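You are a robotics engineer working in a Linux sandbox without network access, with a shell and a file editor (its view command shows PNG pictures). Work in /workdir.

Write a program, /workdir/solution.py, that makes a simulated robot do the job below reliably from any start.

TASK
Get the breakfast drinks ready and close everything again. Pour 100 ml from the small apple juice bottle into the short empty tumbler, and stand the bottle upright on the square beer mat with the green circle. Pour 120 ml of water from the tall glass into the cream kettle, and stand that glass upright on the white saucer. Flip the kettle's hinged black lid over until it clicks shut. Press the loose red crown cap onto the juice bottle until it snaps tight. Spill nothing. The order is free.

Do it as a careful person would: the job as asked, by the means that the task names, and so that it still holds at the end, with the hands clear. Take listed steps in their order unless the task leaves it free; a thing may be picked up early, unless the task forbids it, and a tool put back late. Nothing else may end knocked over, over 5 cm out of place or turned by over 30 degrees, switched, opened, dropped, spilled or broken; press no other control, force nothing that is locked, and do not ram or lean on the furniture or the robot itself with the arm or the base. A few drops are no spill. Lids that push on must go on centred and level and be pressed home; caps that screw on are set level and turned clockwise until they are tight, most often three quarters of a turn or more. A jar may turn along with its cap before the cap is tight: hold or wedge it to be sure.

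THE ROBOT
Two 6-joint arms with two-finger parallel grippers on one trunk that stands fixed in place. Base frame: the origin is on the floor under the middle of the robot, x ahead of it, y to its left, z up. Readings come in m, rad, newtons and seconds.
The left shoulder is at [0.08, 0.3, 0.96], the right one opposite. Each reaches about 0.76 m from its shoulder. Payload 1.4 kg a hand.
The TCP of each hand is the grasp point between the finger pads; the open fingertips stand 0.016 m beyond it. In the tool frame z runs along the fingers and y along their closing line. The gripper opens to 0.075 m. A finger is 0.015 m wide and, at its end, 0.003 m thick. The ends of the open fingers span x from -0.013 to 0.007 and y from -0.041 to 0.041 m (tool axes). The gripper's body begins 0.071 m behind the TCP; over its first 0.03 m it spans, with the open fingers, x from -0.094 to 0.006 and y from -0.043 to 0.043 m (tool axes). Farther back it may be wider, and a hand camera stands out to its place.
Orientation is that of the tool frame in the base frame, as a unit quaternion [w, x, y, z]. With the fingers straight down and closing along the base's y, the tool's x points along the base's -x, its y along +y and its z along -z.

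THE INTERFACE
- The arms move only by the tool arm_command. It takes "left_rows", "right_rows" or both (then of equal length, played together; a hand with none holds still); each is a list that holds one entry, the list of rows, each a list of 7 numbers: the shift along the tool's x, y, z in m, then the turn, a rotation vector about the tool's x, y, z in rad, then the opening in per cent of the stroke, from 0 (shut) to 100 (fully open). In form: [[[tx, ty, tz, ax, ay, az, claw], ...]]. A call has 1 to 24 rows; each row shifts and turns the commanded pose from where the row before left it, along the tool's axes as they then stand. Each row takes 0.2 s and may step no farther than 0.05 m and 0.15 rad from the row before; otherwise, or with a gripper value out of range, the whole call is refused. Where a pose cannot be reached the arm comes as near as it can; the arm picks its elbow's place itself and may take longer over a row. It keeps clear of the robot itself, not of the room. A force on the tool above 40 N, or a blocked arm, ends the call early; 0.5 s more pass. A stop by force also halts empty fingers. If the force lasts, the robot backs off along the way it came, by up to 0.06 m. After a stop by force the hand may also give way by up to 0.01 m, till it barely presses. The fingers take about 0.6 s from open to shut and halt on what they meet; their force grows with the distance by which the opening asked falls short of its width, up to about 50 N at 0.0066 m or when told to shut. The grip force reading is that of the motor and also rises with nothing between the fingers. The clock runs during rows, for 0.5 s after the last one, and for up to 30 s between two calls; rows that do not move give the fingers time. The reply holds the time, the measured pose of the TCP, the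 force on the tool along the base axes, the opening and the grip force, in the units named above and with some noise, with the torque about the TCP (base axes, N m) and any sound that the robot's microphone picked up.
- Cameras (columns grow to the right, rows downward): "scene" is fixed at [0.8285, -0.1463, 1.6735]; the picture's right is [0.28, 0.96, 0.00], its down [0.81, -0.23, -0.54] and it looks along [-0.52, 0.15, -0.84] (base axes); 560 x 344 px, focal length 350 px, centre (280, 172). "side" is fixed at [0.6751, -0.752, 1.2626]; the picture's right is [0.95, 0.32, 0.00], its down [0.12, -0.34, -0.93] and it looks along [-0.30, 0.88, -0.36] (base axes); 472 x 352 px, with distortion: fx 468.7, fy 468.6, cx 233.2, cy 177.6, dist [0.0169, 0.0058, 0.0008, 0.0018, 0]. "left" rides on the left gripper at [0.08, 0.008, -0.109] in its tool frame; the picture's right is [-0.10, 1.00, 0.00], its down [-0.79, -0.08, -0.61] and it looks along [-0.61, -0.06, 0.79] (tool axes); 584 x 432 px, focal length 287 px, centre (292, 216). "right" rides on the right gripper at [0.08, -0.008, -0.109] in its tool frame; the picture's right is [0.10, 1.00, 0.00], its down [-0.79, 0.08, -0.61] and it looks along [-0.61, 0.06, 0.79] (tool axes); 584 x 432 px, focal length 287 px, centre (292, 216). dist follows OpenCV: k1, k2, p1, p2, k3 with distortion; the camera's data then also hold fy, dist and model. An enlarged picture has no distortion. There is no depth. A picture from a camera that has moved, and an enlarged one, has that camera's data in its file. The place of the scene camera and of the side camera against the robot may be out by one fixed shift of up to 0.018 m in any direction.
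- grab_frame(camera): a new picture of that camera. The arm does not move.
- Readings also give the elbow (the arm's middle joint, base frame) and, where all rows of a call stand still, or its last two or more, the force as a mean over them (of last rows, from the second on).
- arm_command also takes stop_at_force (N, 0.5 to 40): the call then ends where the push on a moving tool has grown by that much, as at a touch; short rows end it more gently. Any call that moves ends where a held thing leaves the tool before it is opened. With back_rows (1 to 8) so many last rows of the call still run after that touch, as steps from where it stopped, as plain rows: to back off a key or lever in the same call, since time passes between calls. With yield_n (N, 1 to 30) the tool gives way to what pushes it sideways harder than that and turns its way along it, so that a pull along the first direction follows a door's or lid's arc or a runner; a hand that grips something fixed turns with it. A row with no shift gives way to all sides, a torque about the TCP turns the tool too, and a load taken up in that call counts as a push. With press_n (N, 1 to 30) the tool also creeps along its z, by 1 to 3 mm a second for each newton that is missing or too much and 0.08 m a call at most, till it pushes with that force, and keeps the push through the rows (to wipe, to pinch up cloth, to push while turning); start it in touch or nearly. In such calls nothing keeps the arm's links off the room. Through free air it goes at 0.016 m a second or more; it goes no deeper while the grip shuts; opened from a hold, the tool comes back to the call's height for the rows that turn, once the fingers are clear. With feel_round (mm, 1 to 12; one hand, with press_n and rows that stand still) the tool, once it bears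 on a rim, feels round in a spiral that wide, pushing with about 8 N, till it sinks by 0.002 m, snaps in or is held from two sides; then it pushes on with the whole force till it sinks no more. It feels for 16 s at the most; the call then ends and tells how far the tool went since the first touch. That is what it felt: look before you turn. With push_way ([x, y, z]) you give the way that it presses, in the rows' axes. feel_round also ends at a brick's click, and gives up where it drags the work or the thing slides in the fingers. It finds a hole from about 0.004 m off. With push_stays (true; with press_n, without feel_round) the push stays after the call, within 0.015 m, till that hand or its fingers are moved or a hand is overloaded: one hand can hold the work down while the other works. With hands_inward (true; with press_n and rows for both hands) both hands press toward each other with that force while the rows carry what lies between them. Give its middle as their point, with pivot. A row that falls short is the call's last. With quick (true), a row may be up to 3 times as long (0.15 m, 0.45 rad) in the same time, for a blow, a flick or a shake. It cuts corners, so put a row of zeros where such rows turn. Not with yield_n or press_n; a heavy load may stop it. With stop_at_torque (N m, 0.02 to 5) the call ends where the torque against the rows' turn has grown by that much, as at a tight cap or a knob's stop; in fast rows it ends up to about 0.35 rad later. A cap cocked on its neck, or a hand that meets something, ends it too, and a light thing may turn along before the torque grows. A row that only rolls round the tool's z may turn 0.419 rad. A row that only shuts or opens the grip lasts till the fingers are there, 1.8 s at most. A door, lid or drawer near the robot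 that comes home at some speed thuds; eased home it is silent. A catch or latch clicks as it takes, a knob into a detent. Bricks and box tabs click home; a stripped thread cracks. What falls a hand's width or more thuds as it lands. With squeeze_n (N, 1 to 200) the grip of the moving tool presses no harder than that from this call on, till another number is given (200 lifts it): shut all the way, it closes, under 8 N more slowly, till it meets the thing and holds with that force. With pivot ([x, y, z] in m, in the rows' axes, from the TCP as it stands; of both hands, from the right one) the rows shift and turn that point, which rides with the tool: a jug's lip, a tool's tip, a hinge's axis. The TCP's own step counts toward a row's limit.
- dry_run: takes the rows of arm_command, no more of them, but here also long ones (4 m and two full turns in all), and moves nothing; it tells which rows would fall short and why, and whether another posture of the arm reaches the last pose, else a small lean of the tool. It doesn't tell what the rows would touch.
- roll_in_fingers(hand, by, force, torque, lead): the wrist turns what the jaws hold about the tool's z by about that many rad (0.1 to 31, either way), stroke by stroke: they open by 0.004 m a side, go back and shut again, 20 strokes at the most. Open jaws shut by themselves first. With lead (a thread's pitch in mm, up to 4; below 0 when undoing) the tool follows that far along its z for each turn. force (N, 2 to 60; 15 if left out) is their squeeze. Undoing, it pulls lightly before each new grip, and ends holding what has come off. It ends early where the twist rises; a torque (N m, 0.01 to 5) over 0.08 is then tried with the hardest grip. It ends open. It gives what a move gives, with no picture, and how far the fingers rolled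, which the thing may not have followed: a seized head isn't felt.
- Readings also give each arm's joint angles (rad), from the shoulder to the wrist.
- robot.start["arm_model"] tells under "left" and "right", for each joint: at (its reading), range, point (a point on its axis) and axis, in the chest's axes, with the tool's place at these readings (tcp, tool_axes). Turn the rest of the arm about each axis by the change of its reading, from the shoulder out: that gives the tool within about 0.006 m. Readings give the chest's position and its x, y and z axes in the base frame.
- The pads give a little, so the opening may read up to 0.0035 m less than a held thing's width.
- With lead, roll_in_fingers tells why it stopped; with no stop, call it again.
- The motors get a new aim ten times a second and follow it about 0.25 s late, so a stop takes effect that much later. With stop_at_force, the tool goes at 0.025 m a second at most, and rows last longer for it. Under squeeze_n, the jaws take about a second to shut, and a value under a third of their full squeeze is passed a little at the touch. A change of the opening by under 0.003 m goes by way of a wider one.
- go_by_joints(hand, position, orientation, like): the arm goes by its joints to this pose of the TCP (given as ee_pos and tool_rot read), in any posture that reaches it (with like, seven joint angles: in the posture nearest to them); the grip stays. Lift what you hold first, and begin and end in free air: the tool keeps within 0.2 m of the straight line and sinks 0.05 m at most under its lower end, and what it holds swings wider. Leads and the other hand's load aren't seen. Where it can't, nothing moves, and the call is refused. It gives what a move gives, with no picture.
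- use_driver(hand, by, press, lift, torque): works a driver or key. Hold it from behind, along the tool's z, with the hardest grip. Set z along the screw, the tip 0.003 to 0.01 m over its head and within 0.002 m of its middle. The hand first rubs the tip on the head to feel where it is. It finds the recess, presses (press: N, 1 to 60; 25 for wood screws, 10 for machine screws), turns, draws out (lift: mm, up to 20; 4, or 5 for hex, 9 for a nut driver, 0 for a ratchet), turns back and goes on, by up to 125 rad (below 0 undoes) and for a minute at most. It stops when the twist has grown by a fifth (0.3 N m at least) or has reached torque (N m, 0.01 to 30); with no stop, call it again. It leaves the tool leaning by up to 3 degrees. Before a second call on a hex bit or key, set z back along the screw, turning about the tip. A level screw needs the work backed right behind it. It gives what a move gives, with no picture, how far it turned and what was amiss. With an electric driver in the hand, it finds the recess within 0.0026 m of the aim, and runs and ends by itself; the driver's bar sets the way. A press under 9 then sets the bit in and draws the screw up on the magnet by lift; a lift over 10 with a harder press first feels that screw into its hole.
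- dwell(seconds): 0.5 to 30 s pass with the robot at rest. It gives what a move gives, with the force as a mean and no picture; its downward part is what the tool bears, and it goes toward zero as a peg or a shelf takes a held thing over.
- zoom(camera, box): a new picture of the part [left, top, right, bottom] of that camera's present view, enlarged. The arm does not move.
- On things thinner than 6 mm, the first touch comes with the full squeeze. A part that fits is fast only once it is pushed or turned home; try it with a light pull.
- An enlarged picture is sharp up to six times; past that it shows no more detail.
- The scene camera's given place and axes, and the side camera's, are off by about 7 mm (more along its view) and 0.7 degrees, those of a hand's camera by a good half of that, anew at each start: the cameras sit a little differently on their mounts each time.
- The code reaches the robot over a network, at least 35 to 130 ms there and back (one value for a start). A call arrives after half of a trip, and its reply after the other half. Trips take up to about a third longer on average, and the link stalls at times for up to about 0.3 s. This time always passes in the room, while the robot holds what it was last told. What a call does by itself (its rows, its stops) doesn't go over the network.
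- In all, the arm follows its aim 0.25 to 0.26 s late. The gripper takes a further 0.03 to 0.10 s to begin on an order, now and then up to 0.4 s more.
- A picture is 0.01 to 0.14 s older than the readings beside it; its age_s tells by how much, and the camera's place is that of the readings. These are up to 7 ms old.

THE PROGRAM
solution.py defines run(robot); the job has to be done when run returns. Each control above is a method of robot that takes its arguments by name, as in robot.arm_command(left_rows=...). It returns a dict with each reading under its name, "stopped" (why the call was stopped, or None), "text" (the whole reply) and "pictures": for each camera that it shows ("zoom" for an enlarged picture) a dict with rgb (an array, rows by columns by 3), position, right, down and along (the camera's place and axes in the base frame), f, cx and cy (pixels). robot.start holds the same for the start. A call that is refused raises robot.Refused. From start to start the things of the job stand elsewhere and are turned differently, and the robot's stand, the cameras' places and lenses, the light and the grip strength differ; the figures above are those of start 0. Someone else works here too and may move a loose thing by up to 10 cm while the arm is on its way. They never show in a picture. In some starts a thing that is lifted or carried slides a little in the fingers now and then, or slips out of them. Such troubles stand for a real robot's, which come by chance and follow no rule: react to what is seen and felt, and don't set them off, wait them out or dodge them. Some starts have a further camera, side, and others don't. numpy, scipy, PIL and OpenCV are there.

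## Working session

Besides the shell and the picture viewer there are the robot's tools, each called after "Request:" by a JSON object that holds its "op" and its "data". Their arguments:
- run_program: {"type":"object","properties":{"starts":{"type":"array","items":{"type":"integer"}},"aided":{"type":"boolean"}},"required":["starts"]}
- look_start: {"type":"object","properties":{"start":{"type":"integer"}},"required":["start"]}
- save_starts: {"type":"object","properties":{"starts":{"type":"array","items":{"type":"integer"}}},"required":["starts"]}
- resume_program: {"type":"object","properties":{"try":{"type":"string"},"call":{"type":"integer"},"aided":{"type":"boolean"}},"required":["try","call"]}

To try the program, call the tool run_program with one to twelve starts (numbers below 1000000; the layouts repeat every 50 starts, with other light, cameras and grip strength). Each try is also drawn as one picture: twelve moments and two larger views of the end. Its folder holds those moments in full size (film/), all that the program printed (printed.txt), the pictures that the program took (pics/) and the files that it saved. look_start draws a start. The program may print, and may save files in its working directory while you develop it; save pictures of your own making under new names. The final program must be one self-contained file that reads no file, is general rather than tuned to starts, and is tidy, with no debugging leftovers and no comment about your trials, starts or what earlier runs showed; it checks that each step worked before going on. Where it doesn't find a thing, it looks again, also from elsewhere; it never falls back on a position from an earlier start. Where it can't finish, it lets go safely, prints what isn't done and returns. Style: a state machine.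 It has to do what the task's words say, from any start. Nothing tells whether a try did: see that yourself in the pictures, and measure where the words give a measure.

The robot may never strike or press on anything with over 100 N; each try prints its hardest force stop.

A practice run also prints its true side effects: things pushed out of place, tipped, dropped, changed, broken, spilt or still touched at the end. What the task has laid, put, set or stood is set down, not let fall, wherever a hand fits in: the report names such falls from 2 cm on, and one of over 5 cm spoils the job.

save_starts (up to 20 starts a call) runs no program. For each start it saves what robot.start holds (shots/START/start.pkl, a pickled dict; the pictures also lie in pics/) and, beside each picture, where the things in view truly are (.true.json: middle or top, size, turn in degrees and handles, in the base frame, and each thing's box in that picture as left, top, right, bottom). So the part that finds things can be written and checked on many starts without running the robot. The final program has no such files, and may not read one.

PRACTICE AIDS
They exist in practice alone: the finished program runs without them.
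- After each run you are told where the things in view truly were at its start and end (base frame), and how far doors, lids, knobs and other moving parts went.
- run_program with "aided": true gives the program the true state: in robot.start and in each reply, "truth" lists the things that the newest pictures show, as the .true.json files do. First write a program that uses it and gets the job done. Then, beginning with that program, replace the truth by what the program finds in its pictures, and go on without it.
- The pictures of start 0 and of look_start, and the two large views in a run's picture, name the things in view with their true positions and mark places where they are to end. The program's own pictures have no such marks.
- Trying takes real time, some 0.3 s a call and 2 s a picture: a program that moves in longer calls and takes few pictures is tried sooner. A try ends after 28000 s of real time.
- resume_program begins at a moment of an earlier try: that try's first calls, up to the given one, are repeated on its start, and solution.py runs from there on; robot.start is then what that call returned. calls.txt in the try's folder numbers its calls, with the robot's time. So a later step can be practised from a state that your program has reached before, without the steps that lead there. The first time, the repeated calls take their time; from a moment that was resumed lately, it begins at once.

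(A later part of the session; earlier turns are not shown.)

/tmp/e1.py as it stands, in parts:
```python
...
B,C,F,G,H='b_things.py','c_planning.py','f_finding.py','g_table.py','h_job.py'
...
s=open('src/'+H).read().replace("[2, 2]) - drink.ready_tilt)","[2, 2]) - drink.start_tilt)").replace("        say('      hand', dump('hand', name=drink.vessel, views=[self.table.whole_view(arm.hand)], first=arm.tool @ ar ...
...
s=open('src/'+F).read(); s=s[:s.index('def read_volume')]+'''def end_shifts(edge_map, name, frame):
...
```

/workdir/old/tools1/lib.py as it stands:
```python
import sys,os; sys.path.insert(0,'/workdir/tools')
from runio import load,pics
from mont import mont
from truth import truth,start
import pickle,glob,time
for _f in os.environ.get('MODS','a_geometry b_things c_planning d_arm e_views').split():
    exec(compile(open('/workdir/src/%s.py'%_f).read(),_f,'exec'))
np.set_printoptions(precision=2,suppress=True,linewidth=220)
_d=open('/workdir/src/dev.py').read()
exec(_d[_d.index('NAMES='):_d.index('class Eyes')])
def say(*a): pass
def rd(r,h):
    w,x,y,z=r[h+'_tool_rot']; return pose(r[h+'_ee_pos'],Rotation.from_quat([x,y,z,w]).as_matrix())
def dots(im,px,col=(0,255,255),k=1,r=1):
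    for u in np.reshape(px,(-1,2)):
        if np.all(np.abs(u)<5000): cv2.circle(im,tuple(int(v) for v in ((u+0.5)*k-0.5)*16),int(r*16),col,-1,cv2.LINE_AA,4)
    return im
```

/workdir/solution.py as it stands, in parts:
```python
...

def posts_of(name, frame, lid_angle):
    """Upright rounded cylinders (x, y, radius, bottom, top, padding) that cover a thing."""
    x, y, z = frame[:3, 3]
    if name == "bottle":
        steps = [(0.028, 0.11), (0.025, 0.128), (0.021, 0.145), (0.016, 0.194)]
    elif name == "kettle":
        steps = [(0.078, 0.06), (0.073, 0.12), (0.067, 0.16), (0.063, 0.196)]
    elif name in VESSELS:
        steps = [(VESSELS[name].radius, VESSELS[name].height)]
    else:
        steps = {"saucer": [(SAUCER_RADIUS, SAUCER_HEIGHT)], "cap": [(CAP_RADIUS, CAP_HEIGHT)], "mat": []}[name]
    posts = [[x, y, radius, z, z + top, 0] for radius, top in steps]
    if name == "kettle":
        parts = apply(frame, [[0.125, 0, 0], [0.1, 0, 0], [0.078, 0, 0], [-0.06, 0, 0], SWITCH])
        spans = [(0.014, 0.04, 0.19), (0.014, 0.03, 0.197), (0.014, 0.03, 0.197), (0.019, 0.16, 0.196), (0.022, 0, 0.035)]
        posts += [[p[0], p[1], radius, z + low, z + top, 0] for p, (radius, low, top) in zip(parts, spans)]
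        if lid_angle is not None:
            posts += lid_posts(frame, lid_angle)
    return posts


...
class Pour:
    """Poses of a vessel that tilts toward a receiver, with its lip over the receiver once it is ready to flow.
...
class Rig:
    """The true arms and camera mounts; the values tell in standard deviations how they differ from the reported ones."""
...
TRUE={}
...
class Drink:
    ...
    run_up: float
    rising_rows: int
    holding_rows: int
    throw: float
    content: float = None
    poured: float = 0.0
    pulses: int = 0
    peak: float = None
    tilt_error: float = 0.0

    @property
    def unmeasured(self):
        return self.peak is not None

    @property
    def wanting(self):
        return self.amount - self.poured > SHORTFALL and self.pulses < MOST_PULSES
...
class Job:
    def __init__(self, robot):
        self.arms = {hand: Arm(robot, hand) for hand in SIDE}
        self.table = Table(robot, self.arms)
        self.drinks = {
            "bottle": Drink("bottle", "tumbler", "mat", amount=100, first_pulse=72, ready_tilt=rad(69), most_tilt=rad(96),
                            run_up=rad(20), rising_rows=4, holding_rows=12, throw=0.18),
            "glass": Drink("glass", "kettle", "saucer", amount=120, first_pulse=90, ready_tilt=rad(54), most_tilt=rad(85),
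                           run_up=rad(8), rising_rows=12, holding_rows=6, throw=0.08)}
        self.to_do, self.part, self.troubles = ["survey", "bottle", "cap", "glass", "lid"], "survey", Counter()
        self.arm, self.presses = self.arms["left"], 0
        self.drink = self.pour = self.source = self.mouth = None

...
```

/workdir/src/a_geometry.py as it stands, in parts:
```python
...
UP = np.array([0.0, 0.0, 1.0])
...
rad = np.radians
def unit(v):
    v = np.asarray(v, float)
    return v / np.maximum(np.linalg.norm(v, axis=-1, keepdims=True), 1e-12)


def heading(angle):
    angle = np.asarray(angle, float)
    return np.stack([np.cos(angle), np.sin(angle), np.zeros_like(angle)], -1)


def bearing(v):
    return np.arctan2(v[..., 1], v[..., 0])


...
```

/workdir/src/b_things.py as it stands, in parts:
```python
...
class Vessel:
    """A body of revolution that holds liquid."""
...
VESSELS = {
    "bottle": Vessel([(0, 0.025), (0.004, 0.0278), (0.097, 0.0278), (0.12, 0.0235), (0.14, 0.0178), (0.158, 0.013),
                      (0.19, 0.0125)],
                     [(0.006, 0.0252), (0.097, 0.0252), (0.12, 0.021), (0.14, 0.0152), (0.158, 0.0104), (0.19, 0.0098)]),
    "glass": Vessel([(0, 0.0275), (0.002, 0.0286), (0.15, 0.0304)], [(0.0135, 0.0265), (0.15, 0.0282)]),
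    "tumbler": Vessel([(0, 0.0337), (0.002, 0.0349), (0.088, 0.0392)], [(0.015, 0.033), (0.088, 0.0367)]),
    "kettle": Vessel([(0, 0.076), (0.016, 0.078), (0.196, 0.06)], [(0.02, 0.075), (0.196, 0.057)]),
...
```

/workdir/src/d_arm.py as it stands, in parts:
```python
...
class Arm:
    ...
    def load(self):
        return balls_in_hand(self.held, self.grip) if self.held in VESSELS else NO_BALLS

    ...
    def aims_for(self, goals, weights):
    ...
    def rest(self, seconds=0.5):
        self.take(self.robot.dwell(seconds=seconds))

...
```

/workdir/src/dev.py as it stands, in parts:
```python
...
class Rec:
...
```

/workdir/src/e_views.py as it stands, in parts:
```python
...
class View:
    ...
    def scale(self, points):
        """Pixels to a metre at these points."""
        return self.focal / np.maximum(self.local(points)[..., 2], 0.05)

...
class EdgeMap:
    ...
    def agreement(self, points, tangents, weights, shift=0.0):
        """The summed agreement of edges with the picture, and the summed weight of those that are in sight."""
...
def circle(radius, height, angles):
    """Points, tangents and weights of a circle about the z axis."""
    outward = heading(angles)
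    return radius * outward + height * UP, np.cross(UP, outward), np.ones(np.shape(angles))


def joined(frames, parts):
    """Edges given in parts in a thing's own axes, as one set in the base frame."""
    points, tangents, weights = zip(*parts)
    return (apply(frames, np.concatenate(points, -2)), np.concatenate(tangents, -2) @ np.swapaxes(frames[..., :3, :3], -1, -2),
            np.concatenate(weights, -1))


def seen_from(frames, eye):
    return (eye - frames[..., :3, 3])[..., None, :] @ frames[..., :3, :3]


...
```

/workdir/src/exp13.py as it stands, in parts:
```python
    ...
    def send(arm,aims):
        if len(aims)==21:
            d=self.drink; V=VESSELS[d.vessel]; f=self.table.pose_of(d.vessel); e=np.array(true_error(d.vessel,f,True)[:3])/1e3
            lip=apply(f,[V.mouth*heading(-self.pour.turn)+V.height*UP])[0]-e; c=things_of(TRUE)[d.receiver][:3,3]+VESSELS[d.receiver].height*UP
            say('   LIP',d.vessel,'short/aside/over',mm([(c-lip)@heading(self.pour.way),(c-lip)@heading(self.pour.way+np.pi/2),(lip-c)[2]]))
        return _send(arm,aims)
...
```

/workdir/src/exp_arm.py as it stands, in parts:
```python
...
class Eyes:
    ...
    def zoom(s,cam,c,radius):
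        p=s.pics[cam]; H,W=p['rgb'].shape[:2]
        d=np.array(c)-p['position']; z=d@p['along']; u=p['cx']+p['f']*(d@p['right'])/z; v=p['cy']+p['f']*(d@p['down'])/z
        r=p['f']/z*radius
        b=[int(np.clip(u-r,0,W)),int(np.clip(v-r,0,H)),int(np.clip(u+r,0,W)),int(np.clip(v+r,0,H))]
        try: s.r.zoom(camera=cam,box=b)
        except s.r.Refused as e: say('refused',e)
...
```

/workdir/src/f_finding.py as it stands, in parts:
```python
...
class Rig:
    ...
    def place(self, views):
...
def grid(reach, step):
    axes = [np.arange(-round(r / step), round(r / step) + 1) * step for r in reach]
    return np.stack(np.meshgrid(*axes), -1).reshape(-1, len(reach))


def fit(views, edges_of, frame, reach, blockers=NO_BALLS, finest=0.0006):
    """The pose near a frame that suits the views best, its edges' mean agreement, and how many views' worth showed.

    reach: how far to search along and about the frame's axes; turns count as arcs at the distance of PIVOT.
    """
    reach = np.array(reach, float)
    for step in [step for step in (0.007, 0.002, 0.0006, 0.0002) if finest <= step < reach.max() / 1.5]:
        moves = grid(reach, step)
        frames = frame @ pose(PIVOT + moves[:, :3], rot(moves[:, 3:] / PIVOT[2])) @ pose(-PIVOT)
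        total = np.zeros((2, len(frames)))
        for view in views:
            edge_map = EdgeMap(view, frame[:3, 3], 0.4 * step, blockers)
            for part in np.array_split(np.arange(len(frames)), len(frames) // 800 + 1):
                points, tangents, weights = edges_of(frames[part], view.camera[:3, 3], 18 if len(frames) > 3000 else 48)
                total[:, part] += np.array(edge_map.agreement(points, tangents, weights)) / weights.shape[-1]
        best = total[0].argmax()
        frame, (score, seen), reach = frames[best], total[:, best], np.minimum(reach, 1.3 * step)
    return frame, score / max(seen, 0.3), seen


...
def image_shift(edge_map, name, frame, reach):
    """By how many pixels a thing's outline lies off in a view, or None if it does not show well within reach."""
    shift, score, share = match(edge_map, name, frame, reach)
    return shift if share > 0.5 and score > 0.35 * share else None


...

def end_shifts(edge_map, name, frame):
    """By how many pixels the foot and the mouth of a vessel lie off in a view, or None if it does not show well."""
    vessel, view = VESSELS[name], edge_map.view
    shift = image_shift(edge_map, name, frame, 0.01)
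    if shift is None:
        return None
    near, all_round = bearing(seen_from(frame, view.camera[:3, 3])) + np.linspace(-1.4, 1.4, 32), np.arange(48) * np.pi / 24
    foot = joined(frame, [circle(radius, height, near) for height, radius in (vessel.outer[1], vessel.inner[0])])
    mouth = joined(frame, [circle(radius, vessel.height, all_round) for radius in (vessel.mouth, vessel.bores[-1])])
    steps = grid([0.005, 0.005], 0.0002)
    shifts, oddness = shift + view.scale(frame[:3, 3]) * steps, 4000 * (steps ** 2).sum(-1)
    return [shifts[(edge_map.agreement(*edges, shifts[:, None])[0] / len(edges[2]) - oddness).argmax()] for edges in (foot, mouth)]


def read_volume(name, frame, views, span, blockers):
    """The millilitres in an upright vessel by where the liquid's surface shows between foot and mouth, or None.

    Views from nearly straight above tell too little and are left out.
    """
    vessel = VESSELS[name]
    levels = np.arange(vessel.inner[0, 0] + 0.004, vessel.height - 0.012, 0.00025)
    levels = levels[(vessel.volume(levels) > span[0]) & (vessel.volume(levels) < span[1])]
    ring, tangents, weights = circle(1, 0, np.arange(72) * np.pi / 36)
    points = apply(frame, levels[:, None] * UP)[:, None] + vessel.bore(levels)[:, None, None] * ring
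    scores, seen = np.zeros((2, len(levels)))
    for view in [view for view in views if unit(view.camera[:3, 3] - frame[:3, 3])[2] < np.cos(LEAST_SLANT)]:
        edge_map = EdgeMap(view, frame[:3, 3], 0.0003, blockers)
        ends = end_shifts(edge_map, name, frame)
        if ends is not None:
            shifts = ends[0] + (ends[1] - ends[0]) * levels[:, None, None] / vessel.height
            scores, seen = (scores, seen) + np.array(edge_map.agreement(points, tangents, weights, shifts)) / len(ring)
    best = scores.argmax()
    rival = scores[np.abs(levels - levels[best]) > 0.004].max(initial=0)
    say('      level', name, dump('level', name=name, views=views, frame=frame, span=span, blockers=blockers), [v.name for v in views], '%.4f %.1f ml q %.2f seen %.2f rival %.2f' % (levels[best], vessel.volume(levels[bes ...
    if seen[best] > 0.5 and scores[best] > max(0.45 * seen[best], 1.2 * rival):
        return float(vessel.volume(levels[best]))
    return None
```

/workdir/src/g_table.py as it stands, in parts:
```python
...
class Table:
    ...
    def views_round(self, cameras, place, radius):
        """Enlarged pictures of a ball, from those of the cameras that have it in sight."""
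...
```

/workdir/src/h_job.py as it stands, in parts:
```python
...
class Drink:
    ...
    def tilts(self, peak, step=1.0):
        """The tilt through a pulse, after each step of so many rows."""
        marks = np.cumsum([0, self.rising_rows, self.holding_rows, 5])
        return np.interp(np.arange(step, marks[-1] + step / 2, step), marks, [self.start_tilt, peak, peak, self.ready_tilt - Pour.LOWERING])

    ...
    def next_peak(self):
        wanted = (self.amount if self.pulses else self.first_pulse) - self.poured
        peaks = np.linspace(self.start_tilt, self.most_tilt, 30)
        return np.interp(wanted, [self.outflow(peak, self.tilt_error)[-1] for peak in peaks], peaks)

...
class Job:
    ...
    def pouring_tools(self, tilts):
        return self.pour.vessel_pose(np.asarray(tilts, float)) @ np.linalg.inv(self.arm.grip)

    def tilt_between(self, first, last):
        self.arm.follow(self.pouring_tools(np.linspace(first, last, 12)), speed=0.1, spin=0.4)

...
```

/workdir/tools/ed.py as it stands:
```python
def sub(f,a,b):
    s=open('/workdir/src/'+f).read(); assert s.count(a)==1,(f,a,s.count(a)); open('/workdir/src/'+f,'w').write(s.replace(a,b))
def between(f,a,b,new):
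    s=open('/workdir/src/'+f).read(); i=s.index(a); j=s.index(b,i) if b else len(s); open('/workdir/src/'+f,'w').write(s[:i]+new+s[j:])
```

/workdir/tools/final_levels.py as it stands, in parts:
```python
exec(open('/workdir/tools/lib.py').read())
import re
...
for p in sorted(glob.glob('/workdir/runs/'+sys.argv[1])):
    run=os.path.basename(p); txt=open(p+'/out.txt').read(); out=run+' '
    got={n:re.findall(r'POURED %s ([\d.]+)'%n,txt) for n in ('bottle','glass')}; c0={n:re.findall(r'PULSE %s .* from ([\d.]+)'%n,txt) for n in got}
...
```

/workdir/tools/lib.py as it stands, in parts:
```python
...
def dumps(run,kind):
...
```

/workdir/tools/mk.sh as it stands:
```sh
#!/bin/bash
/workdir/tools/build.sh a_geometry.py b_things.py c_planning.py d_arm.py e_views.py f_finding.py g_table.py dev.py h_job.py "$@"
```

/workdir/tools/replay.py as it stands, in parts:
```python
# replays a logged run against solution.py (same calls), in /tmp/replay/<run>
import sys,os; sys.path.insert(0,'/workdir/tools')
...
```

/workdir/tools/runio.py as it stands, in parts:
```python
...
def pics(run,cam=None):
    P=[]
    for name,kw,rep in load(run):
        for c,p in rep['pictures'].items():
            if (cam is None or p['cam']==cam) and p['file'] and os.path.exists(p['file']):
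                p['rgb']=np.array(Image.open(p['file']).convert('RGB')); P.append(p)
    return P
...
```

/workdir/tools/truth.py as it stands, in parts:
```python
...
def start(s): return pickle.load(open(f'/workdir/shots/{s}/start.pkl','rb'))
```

```bash
cd /workdir && export OMP_NUM_THREADS=1; python3 - <<'E'
exec(open('tools/ed.py').read())
sub('b_things.py','Vessel([(0, 0.0337), (0.002, 0.0349), (0.088, 0.0392)], [(0.015, 0.033), (0.088, 0.0367)])','Vessel([(0, 0.0345), (0.002, 0.0357), (0.088, 0.0394)], [(0.015, 0.0336), (0.088, 0.0373)])')
between('f_finding.py','def end_shifts','def read_volume','''def end_shifts(edge_map, name, frame):
    """By how many pixels the foot and the mouth of a vessel lie off in a view, or None unless both show well."""
    vessel, view = VESSELS[name], edge_map.view
    shift = image_shift(edge_map, name, frame, 0.01)
    if shift is None:
        return None
    near, all_round = bearing(seen_from(frame, view.camera[:3, 3])) + np.linspace(-1.4, 1.4, 32), np.arange(48) * np.pi / 24
    foot = joined(frame, [circle(radius, height, near) for height, radius in (vessel.outer[1], vessel.inner[0])])
    mouth = joined(frame, [circle(radius, vessel.height, all_round) for radius in (vessel.mouth, vessel.bores[-1])])
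    steps, ends = grid([0.005, 0.005], 0.0002), []
    shifts = shift + view.scale(frame[:3, 3]) * steps
    for edges in (foot, mouth):
        scores, seen = np.array(edge_map.agreement(*edges, shifts[:, None])) / len(edges[2])
        best = (scores - 4000 * (steps ** 2).sum(-1)).argmax()
        say('      end', '%.2f/%.2f' % (scores[best], seen[best]))
        if scores[best] < 0.0:
            return None
        ends.append(shifts[best])
    return ends


''')
E
cat > /tmp/f8.py <<'E'
exec(open('/workdir/tools/lib.py').read())
def dump(*a,**k): pass
name=sys.argv[1]; V=VESSELS[name]
TR={'tumbler':{'026_start20':105,'026_start12':101,'026_start15':98,'026_start18':120,'026_start23':103},'glass':{'026_start0':77,'026_start7':75,'026_start16':74}}[name]
for p in sorted(glob.glob('/workdir/runs/02[06]_*')):
    run=os.path.basename(p); F=[e for e in dumps(run,'final') if e['name']==name and e['poured']>0]
    if not F: continue
    lastp=max(i for i,l in ((int(l[1:l.index(']')]),l) for l in open(p+'/out.txt') if l.startswith('[')) if 'PULSE '+{'tumbler':'bottle','glass':'glass'}[name] in l)
    items=[('F',v,F[0]) for v in F[0]['views']]+[('L',e['views'][-1],e) for e in dumps(run,'level') if e['name']==name and e['call']>lastp and e['views']]
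    out=run[1:3]+run[9:].rjust(3)+' T%3s'%TR.get(run,'')
    for k,v,e in items:
        S=[]
        def say(*a): S.append(a[-1])
        r=read_volume(name,e['frame'],[v],(40,150),e['blockers']); w=S[-1].split(); d=unit(v.camera[:3,3]-e['frame'][:3,3])
        if len(S)>1: out+=' |%s%s%2.0f %5s%s %s'%(k,v.name[0],np.degrees(np.arccos(d[2])),w[1],' ' if r else '?',' '.join(s.replace('0.','.').replace('1.00','1') for s in S[:-1]))
    print(out,flush=True)
E
python3 /tmp/f8.py tumbler & python3 /tmp/f8.py glass > /tmp/o2; wait; cat /tmp/o2
```

```text
20  1 T    |Fs37 102.6  .67/1 .63/1 |Fr37  99.7  .59/1 .56/1 |Fl37  99.7  .60/1 .54/1 |Ls37  97.8  .13/.14 .61/.98 |Ls37  96.8  .13/.14 .61/.98 |Ll38 101.6  .65/1 .52/1
20 17 T    |Fs35 106.5  .72/1 .69/1 |Fl38 105.5  .68/1 .60/1 |Fr42 104.5  .69/1 .59/1 |Ls35 105.5  .73/1 .70/1
20 20 T    |Fl37  75.9  .59/1 .59/1 |Fl38  75.9  .67/1 .62/1
20 22 T    |Fs43 106.5  .75/1 .65/1 |Fl37 107.4  .62/1 .57/1 |Fl37 106.5  .61/1 .54/1 |Ls43 106.5  .71/.97 .61/.94
20 26 T    |Fs44  99.7  .72/1 .66/1 |Fl38  98.8  .64/1 .57/1 |Fr39  96.8  .57/1 .54/1 |Ls44  99.7  .71/1 .66/1
20 29 T    |Fs49 110.3  .78/1 .63/1 |Fl37 108.4  .59/1 .61/1 |Fl37 109.4  .61/1 .61/1 |Ls49 111.3  .78/1 .62/1
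20  3 T    |Fs42 100.7  .75/1 .69/1 |Fl37  99.7  .64/1 .62/1 |Fl38  97.8  .59/1 .70/1 |Ls42 101.6  .77/1 .67/1
20 34 T    |Fs49 109.4  .76/1 .61/1 |Fl37 107.4  .60/1 .64/1 |Fr39 107.4  .61/1 .58/1 |Ls49 109.4  .77/1 .61/1
20  5 T    |Fs32 115.2  .44/.62 .62/1 |Fl37 115.2  .65/1 .63/1 |Fr39 115.2  .62/1 .71/1 |Ls32 115.2  .45/.62 .62/1
20  9 T    |Fs46  98.8  .65/1 .58/1 |Fl36  96.8  .66/1 .65/1 |Fr42  95.9  .62/1 .60/1 |Ls46  99.7  .67/1 .58/1
26 12 T101 |Fs49  99.7  .77/1 .56/1 |Fr40 102.6  .61/1 .56/1 |Fr45 101.6  .65/1 .47/1 |Ls49  99.7  .76/1 .56/1
26 15 T 98 |Fs33  96.8  .76/1 .71/1 |Fr40  96.8  .61/1 .63/1 |Fr41  95.9  .61/1 .58/1 |Ls33  96.8  .77/1 .71/1
26 18 T120 |Fs30 108.4  .13/.25 .54/1 |Fr41 116.1  .60/1 .58/1 |Fr43 118.1  .57/1 .60/1 |Ls30 116.1  .12/.20 .55/1 |Ls30 116.1  .13/.20 .55/1
26 20 T105 |Fr39 101.6  .62/1 .54/1 |Fr42 103.6  .61/1 .62/1 |Lr39 101.6  .61/1 .56/1
26 23 T103 |Fs44  99.7  .72/1 .69/1 |Fl38 100.7  .66/1 .60/1 |Fl40  99.7  .65/1 .64/1 |Ls44  99.7  .72/1 .68/1
20  1 T    |Fs27  80.8  .43/.56 .62/1 |Fr34  81.3  .82/1 .35/.74 |Fl34  80.2  .65/1 .56/1 |Ls29  79.1  .88/1 .51/1
20 17 T    |Fs33  80.2  .79/1 .61/1 |Fl34  80.2  .80/1 .46/.79 |Fr34  81.9  .87/1 .34/.78 |Ls33  81.9  .93/1 .70/1
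20 20 T    |Fs33  78.5  .80/1 .65/1 |Fr35  77.9  .89/1 .50/.96 |Fl34  77.9  .89/1 .56/.92 |Ls26  79.6  .90/1 .63/.97
20 22 T    |Fs37  76.8  .76/1 .61/1 |Fr33  76.8  .86/1 .45/.75 |Fl33  79.1  .79/1 .50/.90 |Ls39  76.8  .82/1 .63/1
20 26 T    |Fs38  73.9  .73/1 .66/1 |Fr34  73.4  .83/1 .48/.80 |Fl35  70.0  .76/1 .48/.82 |Ls33  70.5  .87/1 .61/1
20 29 T    |Fs43  72.8  .72/1 .59/1 |Fr34  73.4  .80/1 .38/.76 |Fl34  71.1  .70/1 .44/.85 |Ls45  69.4  .82/1 .57/.93
20  3 T    |Fs29  78.5  .93/1 .67/1 |Fl34  79.1  .79/1 .45/.85 |Fr34  77.9  .89/1 .42/.85 |Ls41  76.2  .86/1 .44/.73
20 34 T    |Fs43  76.8  .65/1 .59/1 |Fl35  78.5  .71/1 .40/.82 |Fr35  77.4  .78/1 .41/1 |Ls45  76.8  .82/1 .54/1
20  5 T    |Fs54  75.6  .73/1 .65/1 |Fl34  73.4? .85/1 .41/.79 |Fr34  83.6  .81/1 .33/.84 |Ls57  75.6  .79/1 .48/1
20  9 T    |Fs29  91.1  .77/.91 .61/1 |Fl33  94.5  .81/1 .46/.83 |Fr35  91.6  .86/1 .63/.97 |Ll35  90.5  .85/1 .52/1 |Ll39  89.3  .76/1 .51/1 |Ls29  91.1  .81/.97 .63/1
26  0 T 77 |Fs33  84.2  .90/1 .68/1 |Fl34  81.3  .92/1 .49/1 |Fl38  82.5  .79/1 .61/1 |Ls31  78.5  .91/1 .57/1
26 16 T 74 |Fl34  79.6  .91/1 .45/.88 |Fl37  81.3? .88/1 .58/1 |Ll35  79.6  .92/1 .41/.83
26 18 T    |Fs59  77.4  .86/1 .63/1 |Fl34  82.5  .85/1 .15/.92 |Fl49  76.2  .77/1 .29/.56 |Ls59  77.4  .87/1 .62/1
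26 23 T    |Fs43  76.2  .83/1 .48/.95 |Fl35  81.9  .65/.89 .30/.70 |Fl39  78.5  .77/1 .56/1 |Ls39  78.5  .88/1 .61/1
26  7 T 75 |Fs38  83.1  .90/1 .55/.95 |Fl34  77.9  .78/1 .49/.93 |Fl39  77.9  .84/1 .48/1 |Ls30  77.9  .88/1 .55/1
```

```bash
cd /workdir && export OMP_NUM_THREADS=1; python3 - <<'E'
exec(open('tools/ed.py').read())
sub('f_finding.py',"""    for edges in (foot, mouth):
        scores, seen = np.array(edge_map.agreement(*edges, shifts[:, None])) / len(edges[2])
        best = (scores - 4000 * (steps ** 2).sum(-1)).argmax()
        say('      end', '%.2f/%.2f' % (scores[best], seen[best]))
        if scores[best] < 0.0:
""","""    for edges, least in ((foot, 0.4), (mouth, 0.28)):
        scores = edge_map.agreement(*edges, shifts[:, None])[0] / len(edges[2])
        best = (scores - 4000 * (steps ** 2).sum(-1)).argmax()
        if scores[best] < least:
""")
E
W=170 tools/lg 026_start6 54 68; python3 - <<'E'
exec(open('/workdir/tools/lib.py').read())
L=load('026_start6')
for i in range(54,62): print(i,L[i][0],L[i][2]['left_width'],L[i][2]['left_finger_force'],[t['centre'] for t in L[i][2].get('truth') or [] if 'juice' in t['name']])
from PIL import Image
ims=[]
for s in (0,7,16,18,23):
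    run='026_start%d'%s; L=load(run); e=[e for e in dumps(run,'final') if e['name']=='glass'][0]; i=e['views'][0].index-1
    im=np.array(Image.open(L[i][2]['pictures']['zoom']['file']).convert('RGB')); ims.append(im[:,100:460])
    im=np.array(Image.open(L[i][2]['pictures']['zoom']['file']).convert('RGB'))
ims.append(ims[0]*0)
Image.fromarray(cv2.resize(np.vstack([np.hstack(ims[:3]),np.hstack(ims[3:])]),None,fx=1.3,fy=1.3)).save('view/m.png')
E
```

```text
[54] grasp bottle width 0.0545 tool err [1.1, 1.7, -0.6]
[54] STATE lift_vessel bottle t 91.4
[56] lift 0.005 borne 4.2 of 4.5 tool err [0.4, 1.4, -4.7] true err [-1.7, 2.0, -0.0, 'tilt 0.1/0']
[57] TROUBLE Trouble('the bottle slipped in the fingers') 
[57] STATE recover bottle t 94.5
[59] STATE clear_hands bottle t 96.9
[61] STATE choose bottle t 103.4
[61] STATE check_drink bottle t 103.4
[62] locate kettle ['scene'] reach 0.035 moved [-0.6, 1.8, 0.0] q 0.76 seen 1.00 err [-1.9, 0.7, 3.1]
[62] presence kettle q 0.75 seen 1.00 ratio 1.00
[63] locate glass ['scene'] reach 0.035 moved [-0.6, 0.6, 0.0] q 0.78 seen 1.00 err [-4.7, 0.1]
[63] presence glass q 0.73 seen 1.00 ratio 1.00
[64] locate tumbler ['scene'] reach 0.035 moved [1.2, -2.4, 0.0] q 0.73 seen 1.00 err [-0.7, -3.5]
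[64] presence tumbler q 0.69 seen 1.00 ratio 0.99
[65] locate bottle ['scene'] reach 0.035 moved [-26.8, 5.6, 0.0] q 0.74 seen 0.84 err [-1.8, 1.8]
[65] presence bottle q 0.10 seen 0.89 ratio 0.15
[66] lookout bottle left merit -0.16 [0.5574 0.1996 1.0054]
[68] locate bottle ['scene', 'left'] reach 0.13 moved [-24.6, 2.0, 0.0] q 0.55 seen 1.84 err [0.4, -1.8]
54 arm_command 0.0545 60.0 [[0.596, 0.128, 0.841]]
55 go_by_joints 0.0545 60.4 [[0.596, 0.128, 0.841]]
56 go_by_joints 0.0545 60.4 [[0.596, 0.128, 0.842]]
57 go_by_joints 0.0312 59.7 [[0.595, 0.127, 0.841]]
58 arm_command 0.0748 0.0 [[0.595, 0.126, 0.841]]
59 go_by_joints 0.0748 0.1 [[0.595, 0.126, 0.841]]
60 arm_command 0.0748 0.0 [[0.595, 0.126, 0.841]]
61 arm_command 0.0748 0.1 [[0.595, 0.126, 0.841]]
```

View /workdir/view/m.png

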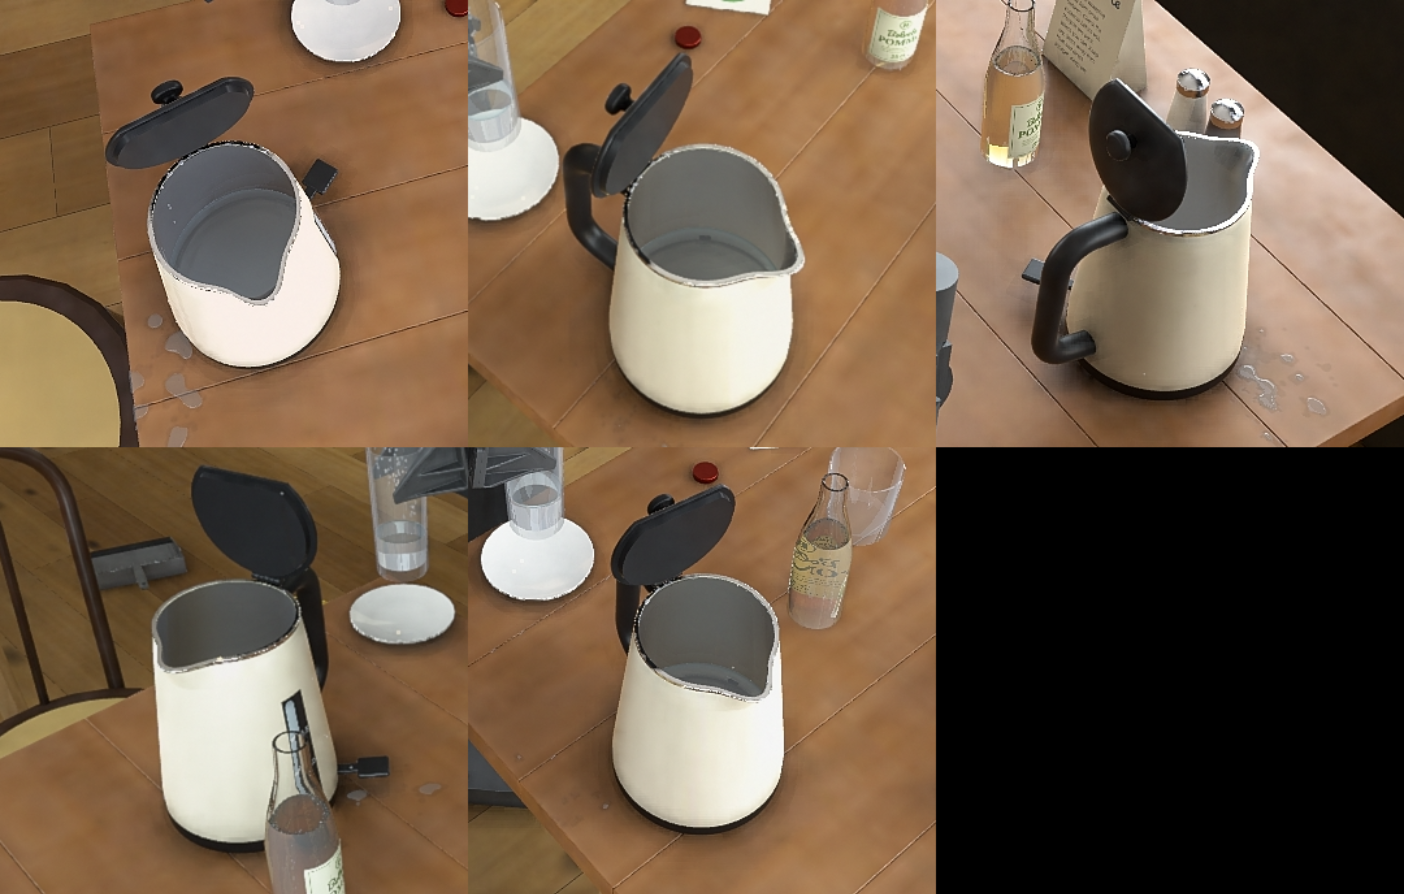

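```bash
cd /workdir && export OMP_NUM_THREADS=1; for s in 0 7 23; do grep "PULSE glass\|POURED glass\|pour plan\|ready: \|plan glass" runs/026_start$s/out.txt | sed 's/   */ /g' | cut -c1-150; done;  cat > /tmp/k1.py <<'E'
exec(open('/workdir/tools/lib.py').read())
from PIL import Image
rows=[]
for run in sys.argv[1:]:
    ims=[]; pulses=[int(l[1:l.index(']')]) for l in open('/workdir/runs/%s/out.txt'%run) if 'PULSE glass' in l]
    E=[e for e in dumps(run,'locate') if e['name']=='kettle' and e['call']>pulses[0]]
    for p in pulses:
        e=[e for e in E if e['call']>p][0]; v=e['views'][0]; im=v.rgb[:,60:500].copy(); cv2.putText(im,'%s %d'%(run,e['call']),(5,20),0,0.6,(0,0,255),2); ims.append(im)
    rows.append(np.hstack((ims+[ims[0]*0]*3)[:3]))
Image.fromarray(np.vstack(rows)).save('/workdir/view/m.png')
E
python3 /tmp/k1.py 026_start0 026_start16 026_start18
```

```text
[50] plan glass right [21.8] [4.9, 0.0, 109.1] pitch 10
[68] pour plan [20.3] way/turn [106. -88.] [164.6, 3.3]
[75] before ready: tool err [1.0, -0.4, 2.1] tilt miss -0.16
[76] ready: tool err [0.3, 0.4, 1.1] tilt miss 0.07 true err [-5.3, 1.7, -2.0, 'tilt 54.1/54']
[76] PULSE glass start 54.0 peak 77.41 error 0.00 expect 90.0 from 196.9
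[81] POURED glass 89.8 (expected 90.0) error now -0.02
[84] pour plan [20.3] way/turn [106. -88.] [164.6, 3.3]
[94] before ready: tool err [0.3, -0.3, 1.3] tilt miss -0.09
[95] ready: tool err [-0.0, 1.4, 1.0] tilt miss -0.17 true err [-4.9, 2.6, -2.2, 'tilt 65.4/65']
[95] PULSE glass start 65.5 peak 79.85 error -0.02 expect 30.2 from 107.2
[100] POURED glass 114.4 (expected 120.0) error now -0.30
[103] pour plan [20.3] way/turn [106. -88.] [164.6, 3.3]
[114] before ready: tool err [0.4, 0.0, 1.1] tilt miss -0.21
[115] ready: tool err [-0.2, -0.7, 0.5] tilt miss -0.02 true err [-4.1, 2.4, -2.3, 'tilt 68.6/68']
[115] PULSE glass start 68.6 peak 78.85 error -0.30 expect 5.6 from 82.5
[120] POURED glass 118.4 (expected 120.0) error now -0.43
[42] plan glass right [21.8] [4.9, 0.0, 109.1] pitch 10
[63] pour plan [20.1] way/turn [100. -91.] [165.7, -0.4]
[71] before ready: tool err [-0.5, -0.1, 4.0] tilt miss 0.03
[72] ready: tool err [0.2, -0.3, 1.0] tilt miss -0.33 true err [-2.5, -0.9, -3.2, 'tilt 53.7/54']
[72] PULSE glass start 54.0 peak 77.41 error 0.00 expect 90.0 from 196.9
[77] POURED glass 90.3 (expected 90.0) error now 0.03
[80] pour plan [20.1] way/turn [100. -91.] [165.7, -0.4]
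[90] before ready: tool err [-0.4, -1.6, 6.0] tilt miss -0.22
[91] ready: tool err [-0.0, 0.6, -0.8] tilt miss 0.06 true err [-2.3, -0.4, -1.9, 'tilt 65.6/66']
[91] PULSE glass start 65.5 peak 79.79 error 0.03 expect 29.7 from 106.6
[96] POURED glass 119.0 (expected 120.0) error now -0.02
[42] plan glass right [21.5] [4.9, 0.0, 109.1] pitch 10
[60] pour plan [20.3] way/turn [ 91. -90.] [161.2, -2.1]
[67] before ready: tool err [-0.7, -0.4, 5.0] tilt miss -0.31
[69] ready: tool err [0.4, -1.4, -0.4] tilt miss 0.15 true err [-3.3, 0.8, -3.9, 'tilt 54.2/54']
[69] PULSE glass start 54.0 peak 77.48 error 0.00 expect 90.0 from 196.3
[74] POURED glass 89.2 (expected 90.0) error now -0.08
[77] pour plan [20.3] way/turn [ 91. -90.] [161.2, -2.1]
[87] before ready: tool err [-0.4, -0.6, 5.9] tilt miss -0.28
[88] ready: tool err [0.3, -1.0, 1.5] tilt miss -0.06 true err [-3.3, -0.1, -4.1, 'tilt 65.5/65']
[88] PULSE glass start 65.6 peak 79.99 error -0.08 expect 30.8 from 107.2
[93] POURED glass 117.8 (expected 120.0) error now -0.18
[154] pour plan [31.9] way/turn [-41. 90.] [64.4, 2.2]
[161] before ready: tool err [-0.4, 1.0, 3.2] tilt miss -0.06
[162] ready: tool err [-0.0, -0.1, 1.6] tilt miss 0.00 true err [-1.7, -2.2, 2.1, 'tilt 69.0/69']
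[170] pour plan [31.9] way/turn [-41. 90.] [64.4, 2.2]
[177] before ready: tool err [-0.4, 0.5, 2.2] tilt miss -0.27
[178] ready: tool err [0.6, 0.3, 2.8] tilt miss 0.32 true err [-1.1, -1.9, 2.3, 'tilt 69.3/69']
```

View /workdir/view/m.png

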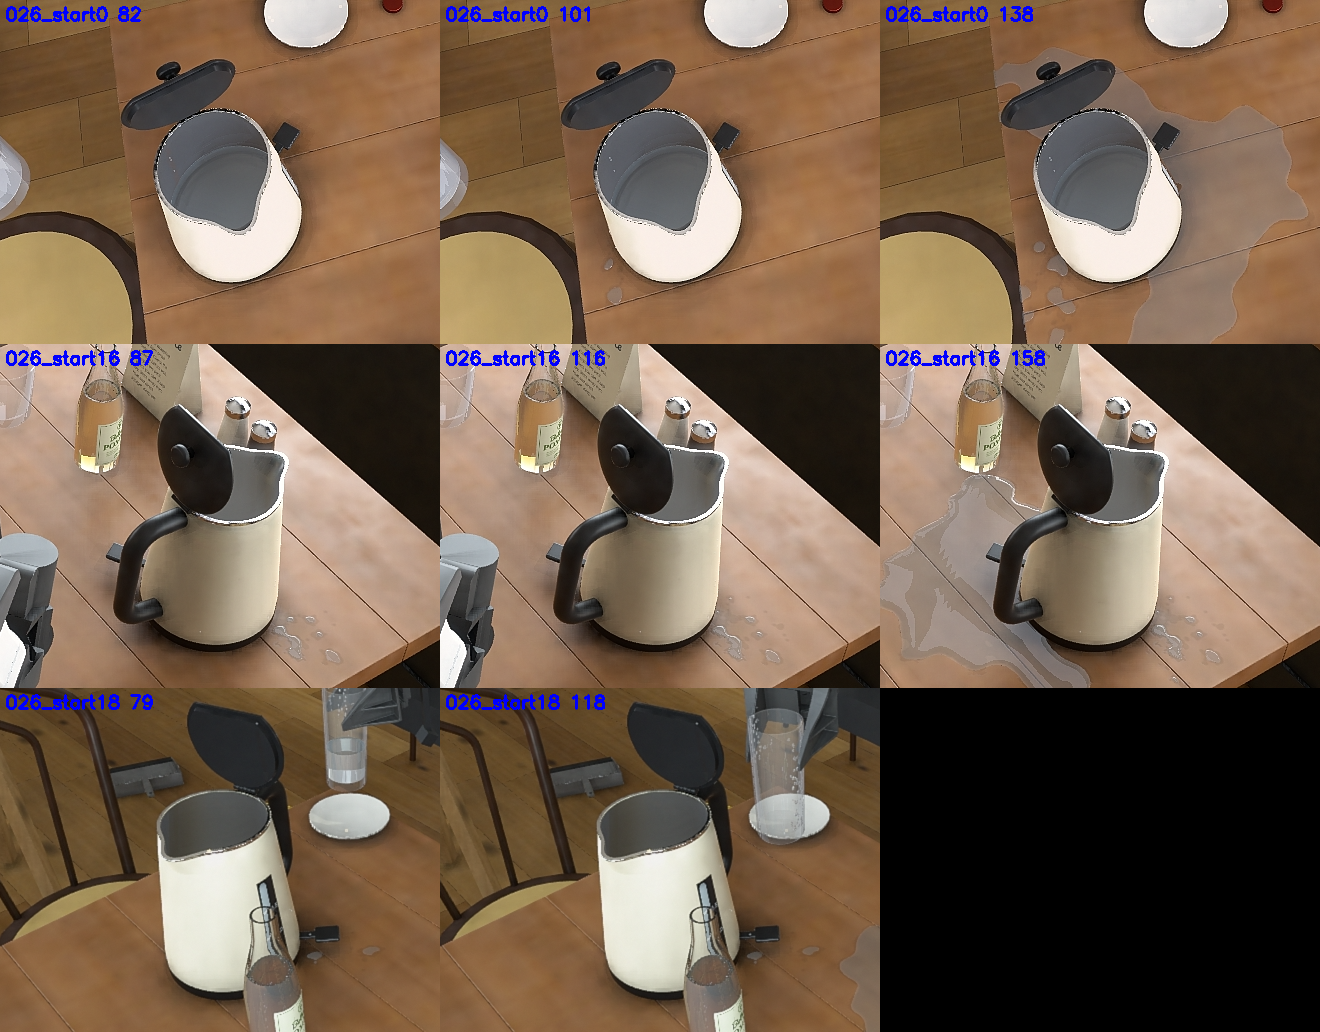

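```bash
cd /workdir && export OMP_NUM_THREADS=1; cat tools/runio.py | head -30; cat > tools/snapshot.py <<'E'
# snapshot.py RUN CALL TAG : replays a try offline and saves the job's state where say(TAG...) comes at that call
import sys,os,pickle,tempfile,types,gc
sys.path.insert(0,'/workdir/tools')
from runio import load
import numpy as np
from PIL import Image
run,call,tag=sys.argv[1],int(sys.argv[2]),sys.argv[3]
L=load(run); os.chdir(tempfile.mkdtemp())
def rep(i):
    r=dict(L[i][2]); r['pictures']={c:dict(p,rgb=np.array(Image.open(p['file']).convert('RGB'))) for c,p in r['pictures'].items()}; return r
class Replay:
    class Refused(Exception): pass
    def __init__(s): s.start=rep(0); s.i=0
    def __getattr__(s,name):
        def f(**kw):
            s.i+=1; assert L[s.i][0]==name,(s.i,L[s.i][0],name); return rep(s.i)
        return f
M=types.ModuleType('solution'); sys.modules['solution']=M
exec(compile(open('/workdir/runs/%s/solution.py'%run).read(),'solution','exec'),vars(M))
def say(*a):
    if len(M.LOG)-1==call and tag in ' '.join(map(str,a)):
        J=[o for o in gc.get_objects() if isinstance(o,M.Job)][0]; T=J.table
        S=dict(arms={h:{k:v for k,v in vars(x).items() if k not in ('robot','chain','nominal')} for h,x in J.arms.items()},
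               rig=(T.rig.home,T.rig.values),table={k:getattr(T,k) for k in ('things','doubted','lid_angle','far')},
               lenses={c:dict(vars(v)) for c,v in T.lenses.items()},
               drinks={n:{k:getattr(d,k) for k in ('content','poured','pulses','peak','tilt_error')} for n,d in J.drinks.items()},
               job={k:getattr(J,k) for k in ('to_do','part','troubles','presses','source','mouth')},arm=J.arm.hand,drink=J.drink and J.drink.vessel,
               pour=J.pour and (J.pour.place,J.pour.choice,J.pour.merit),true=dict(M.TRUE))
        os.makedirs('/workdir/snaps',exist_ok=True); pickle.dump(S,open('/workdir/snaps/%s_%d.pkl'%(run,call),'wb')); print('saved',a[:3]); os._exit(0)
M.say=say
M.run(Replay())
E
cat > src/restore.py <<'E'


def restore(robot,name):
    S=pickle.load(open('/workdir/snaps/%s.pkl'%name,'rb')); TRUE.update(S['true'])
    J=Job.__new__(Job); pics=robot.start.setdefault('pictures',{})
    for c,v in S['lenses'].items():
        pics.setdefault(c,dict(rgb=v['rgb'],right=v['given'][:3,0],down=v['given'][:3,1],along=v['given'][:3,2],position=v['given'][:3,3],f=v['focal'],cx=v['centre'][0]+0.5,cy=v['centre'][1]+0.5))
    J.__init__(robot); T=J.table; T.rig=Rig(*S['rig']); vars(T).update(S['table']); vars(J).update(S['job'])
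    for c,v in S['lenses'].items(): vars(T.lenses[c]).update(v)
    for h,a in S['arms'].items(): vars(J.arms[h]).update(a); J.arms[h].chain=T.rig.chains[h]
    for n,d in S['drinks'].items(): vars(J.drinks[n]).update(d)
    J.arm=J.arms[S['arm']]; J.drink=J.drinks.get(S['drink'])
    if S['pour']: J.pour=Pour(J.drink,*S['pour'])
    return J
E
(time python3 tools/snapshot.py 026_start16 74 '   ready:') 2>&1 | tail -5 & python3 tools/snapshot.py 026_start0 76 '   ready:' 2>&1 | tail -3; wait; ls snaps
```

```text
import pickle,glob,json,os,re,sys
import numpy as np, cv2
from PIL import Image
sys.path.insert(0,'/workdir/src')
def load(run):
    """list of (index,name,kw,reply) with rgb attached to pictures"""
    d=run if os.path.isdir(run) else '/workdir/runs/'+run
    L=[];fh=open(d+'/log.pkl','rb')
    while True:
        try: e=pickle.load(fh)
        except Exception: break
        L+=e if isinstance(e,list) else [e]
    files=sorted(f for f in glob.glob(d+'/pics/*.png') if re.match(r'\d+_(left|right|scene|side|zoom)\.png',os.path.basename(f)))
    files.sort(key=lambda f:int(os.path.basename(f).split('_')[0]))
    out=[];state={}
    first=[f for f in files if os.path.basename(f).startswith('000_')]; rest=[f for f in files if f not in first]
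    k=0
    for i,(name,kw,rep,dt) in enumerate(L):
        state.update({a:b for a,b in rep.items() if a not in('pictures','truth')})
        for c,p in rep['pictures'].items():
            if name=='start': f=d+'/pics/000_%s.png'%c
            else:
                f=rest[k] if k<len(rest) else None; k+=1
            p['file']=f; p['cam']=kw.get('camera',c); p['state']=dict(state); p['truth']=rep.get('truth'); p['i']=i; p['zoom']=(c=='zoom')
        out.append((name,kw,rep))
    return out
def pics(run,cam=None):
    P=[]
    for name,kw,rep in load(run):
        for c,p in rep['pictures'].items():

real	0m34.133s
user	0m32.071s
sys	0m1.458s
026_start0_76.pkl
026_start16_74.pkl
```

```bash
cd /workdir && cat > src/exp15.py <<'E'


def run(robot):
    robot=Rec(robot); J=restore(robot,SNAP); arm,T,d=J.arm,J.table,J.drink
    def z(): T.views_round(['scene'],T.place('kettle')+0.12*UP-0.05*heading(J.pour.way),0.21)
    d.peak,d.pulses=d.next_peak(),d.pulses+1
    outflow=d.outflow(d.peak,d.tilt_error)
    arm.send(arm.aims_for(J.pouring_tools(d.tilts(d.peak)),arm.weight-0.0098*outflow))
    z(); arm.rest(1.0); z(); arm.rest(3.0); z()
    J.tilt_between(rad(42),rad(20)); z(); J.tilt_between(rad(20),0); z(); arm.rest(3.0); z()
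SNAP='026_start16_74'
E
tools/mk.sh restore.py exp15.py; sed -n 72,76p runs/026_start16/calls.txt
```

```text
72 123.4 s go_by_joints
73 124.2 s go_by_joints
74 125.0 s go_by_joints
75 130.4 s arm_command
76 133.4 s arm_command
```

Request:
{"op": "resume_program", "data": {"try": "026_start16", "call": 74, "aided": true}}

```text
start 16: the program ran to its end; ended at 143 s after 12 calls; force stops 0; side effects: cocktail glass is still touched; picture: runs/027_start16/film.png
truly, at the start (base frame, m): apple juice bottle middle [0.628, 0.191, 0.841], turned 27.0 degrees; whisky tumbler middle [0.582, 0.331, 0.79], turned -33.0 degrees; beer mat middle [0.354, 0.312, 0.747], turned 39.0 degrees; highball glass middle [0.432, 0.081, 0.821], turned -136.0 degrees; kettle middle [0.57, -0.066, 0.844], turned 179.0 degrees; left saucer middle [0.277, 0.003, 0.753], turned 40.0 degrees; kettle lid middle [0.548, -0.066, 1.002], turned to 81.8 degrees (shut 0.0, open 82.0); crown cap middle [0.3, 0.16, 0.75], turned 90.0 degrees; kettle switch middle [0.547, 0.031, 0.768], turned to 0.0 degrees (shut 0.0, open 14.0); table menu middle [0.77, 0.24, 0.816], turned -90.0 degrees; salt cellar middle [0.79, 0.12, 0.785], turned 90.0 degrees
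truly, at the end (base frame, m): apple juice bottle middle [0.628, 0.191, 0.841], turned 27.0 degrees; whisky tumbler middle [0.582, 0.331, 0.79], turned -33.0 degrees; beer mat middle [0.354, 0.312, 0.747], turned 39.0 degrees; highball glass middle [0.652, -0.207, 1.188], turned 179.0 degrees; kettle middle [0.57, -0.066, 0.844], turned 179.0 degrees; left saucer middle [0.277, 0.003, 0.753], turned 40.0 degrees; kettle lid middle [0.548, -0.066, 1.002], turned to 81.8 degrees (shut 0.0, open 82.0); crown cap middle [0.3, 0.16, 0.75], turned 90.0 degrees
truly, parts that move: kettle lid turns from 0 (shut) to 82 (open) degrees: 81.8 at the start, 81.8 to 81.8 on the way, 81.8 at the end; kettle switch turns from 0 (shut) to 14 (open) degrees: 0 at the start, 0 to 0 on the way, 0 at the end
```

```bash
cd /workdir && ls runs/027_start16/pics runs/027_start16/film; cat > /tmp/z1.py <<'E'
import sys,glob,cv2,numpy as np
ims=[cv2.imread(f) for r in sys.argv[2:] for f in sorted(glob.glob('/workdir/runs/%s/pics/*zoom.png'%r)) if not f.split('/')[-1].startswith('000')]
c=int(sys.argv[1]); ims+=[ims[0]*0]*(-len(ims)%c)
cv2.imwrite('/workdir/view/m.png',np.vstack([np.hstack([i[:,40:520] for i in ims[k:k+c]]) for k in range(0,len(ims),c)]))
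E
python3 /tmp/z1.py 3 027_start16
```

```text
runs/027_start16/film:
00_0s.png
01_12s.png
02_17s.png
03_31s.png
04_45s.png
05_63s.png
06_80s.png
07_97s.png
08_109s.png
09_125s.png
10_132s.png
11_143s.png

runs/027_start16/pics:
093_zoom.json
093_zoom.png
096_zoom.json
096_zoom.png
098_zoom.json
098_zoom.png
100_zoom.json
100_zoom.png
103_zoom.json
103_zoom.png
105_zoom.json
105_zoom.png
```

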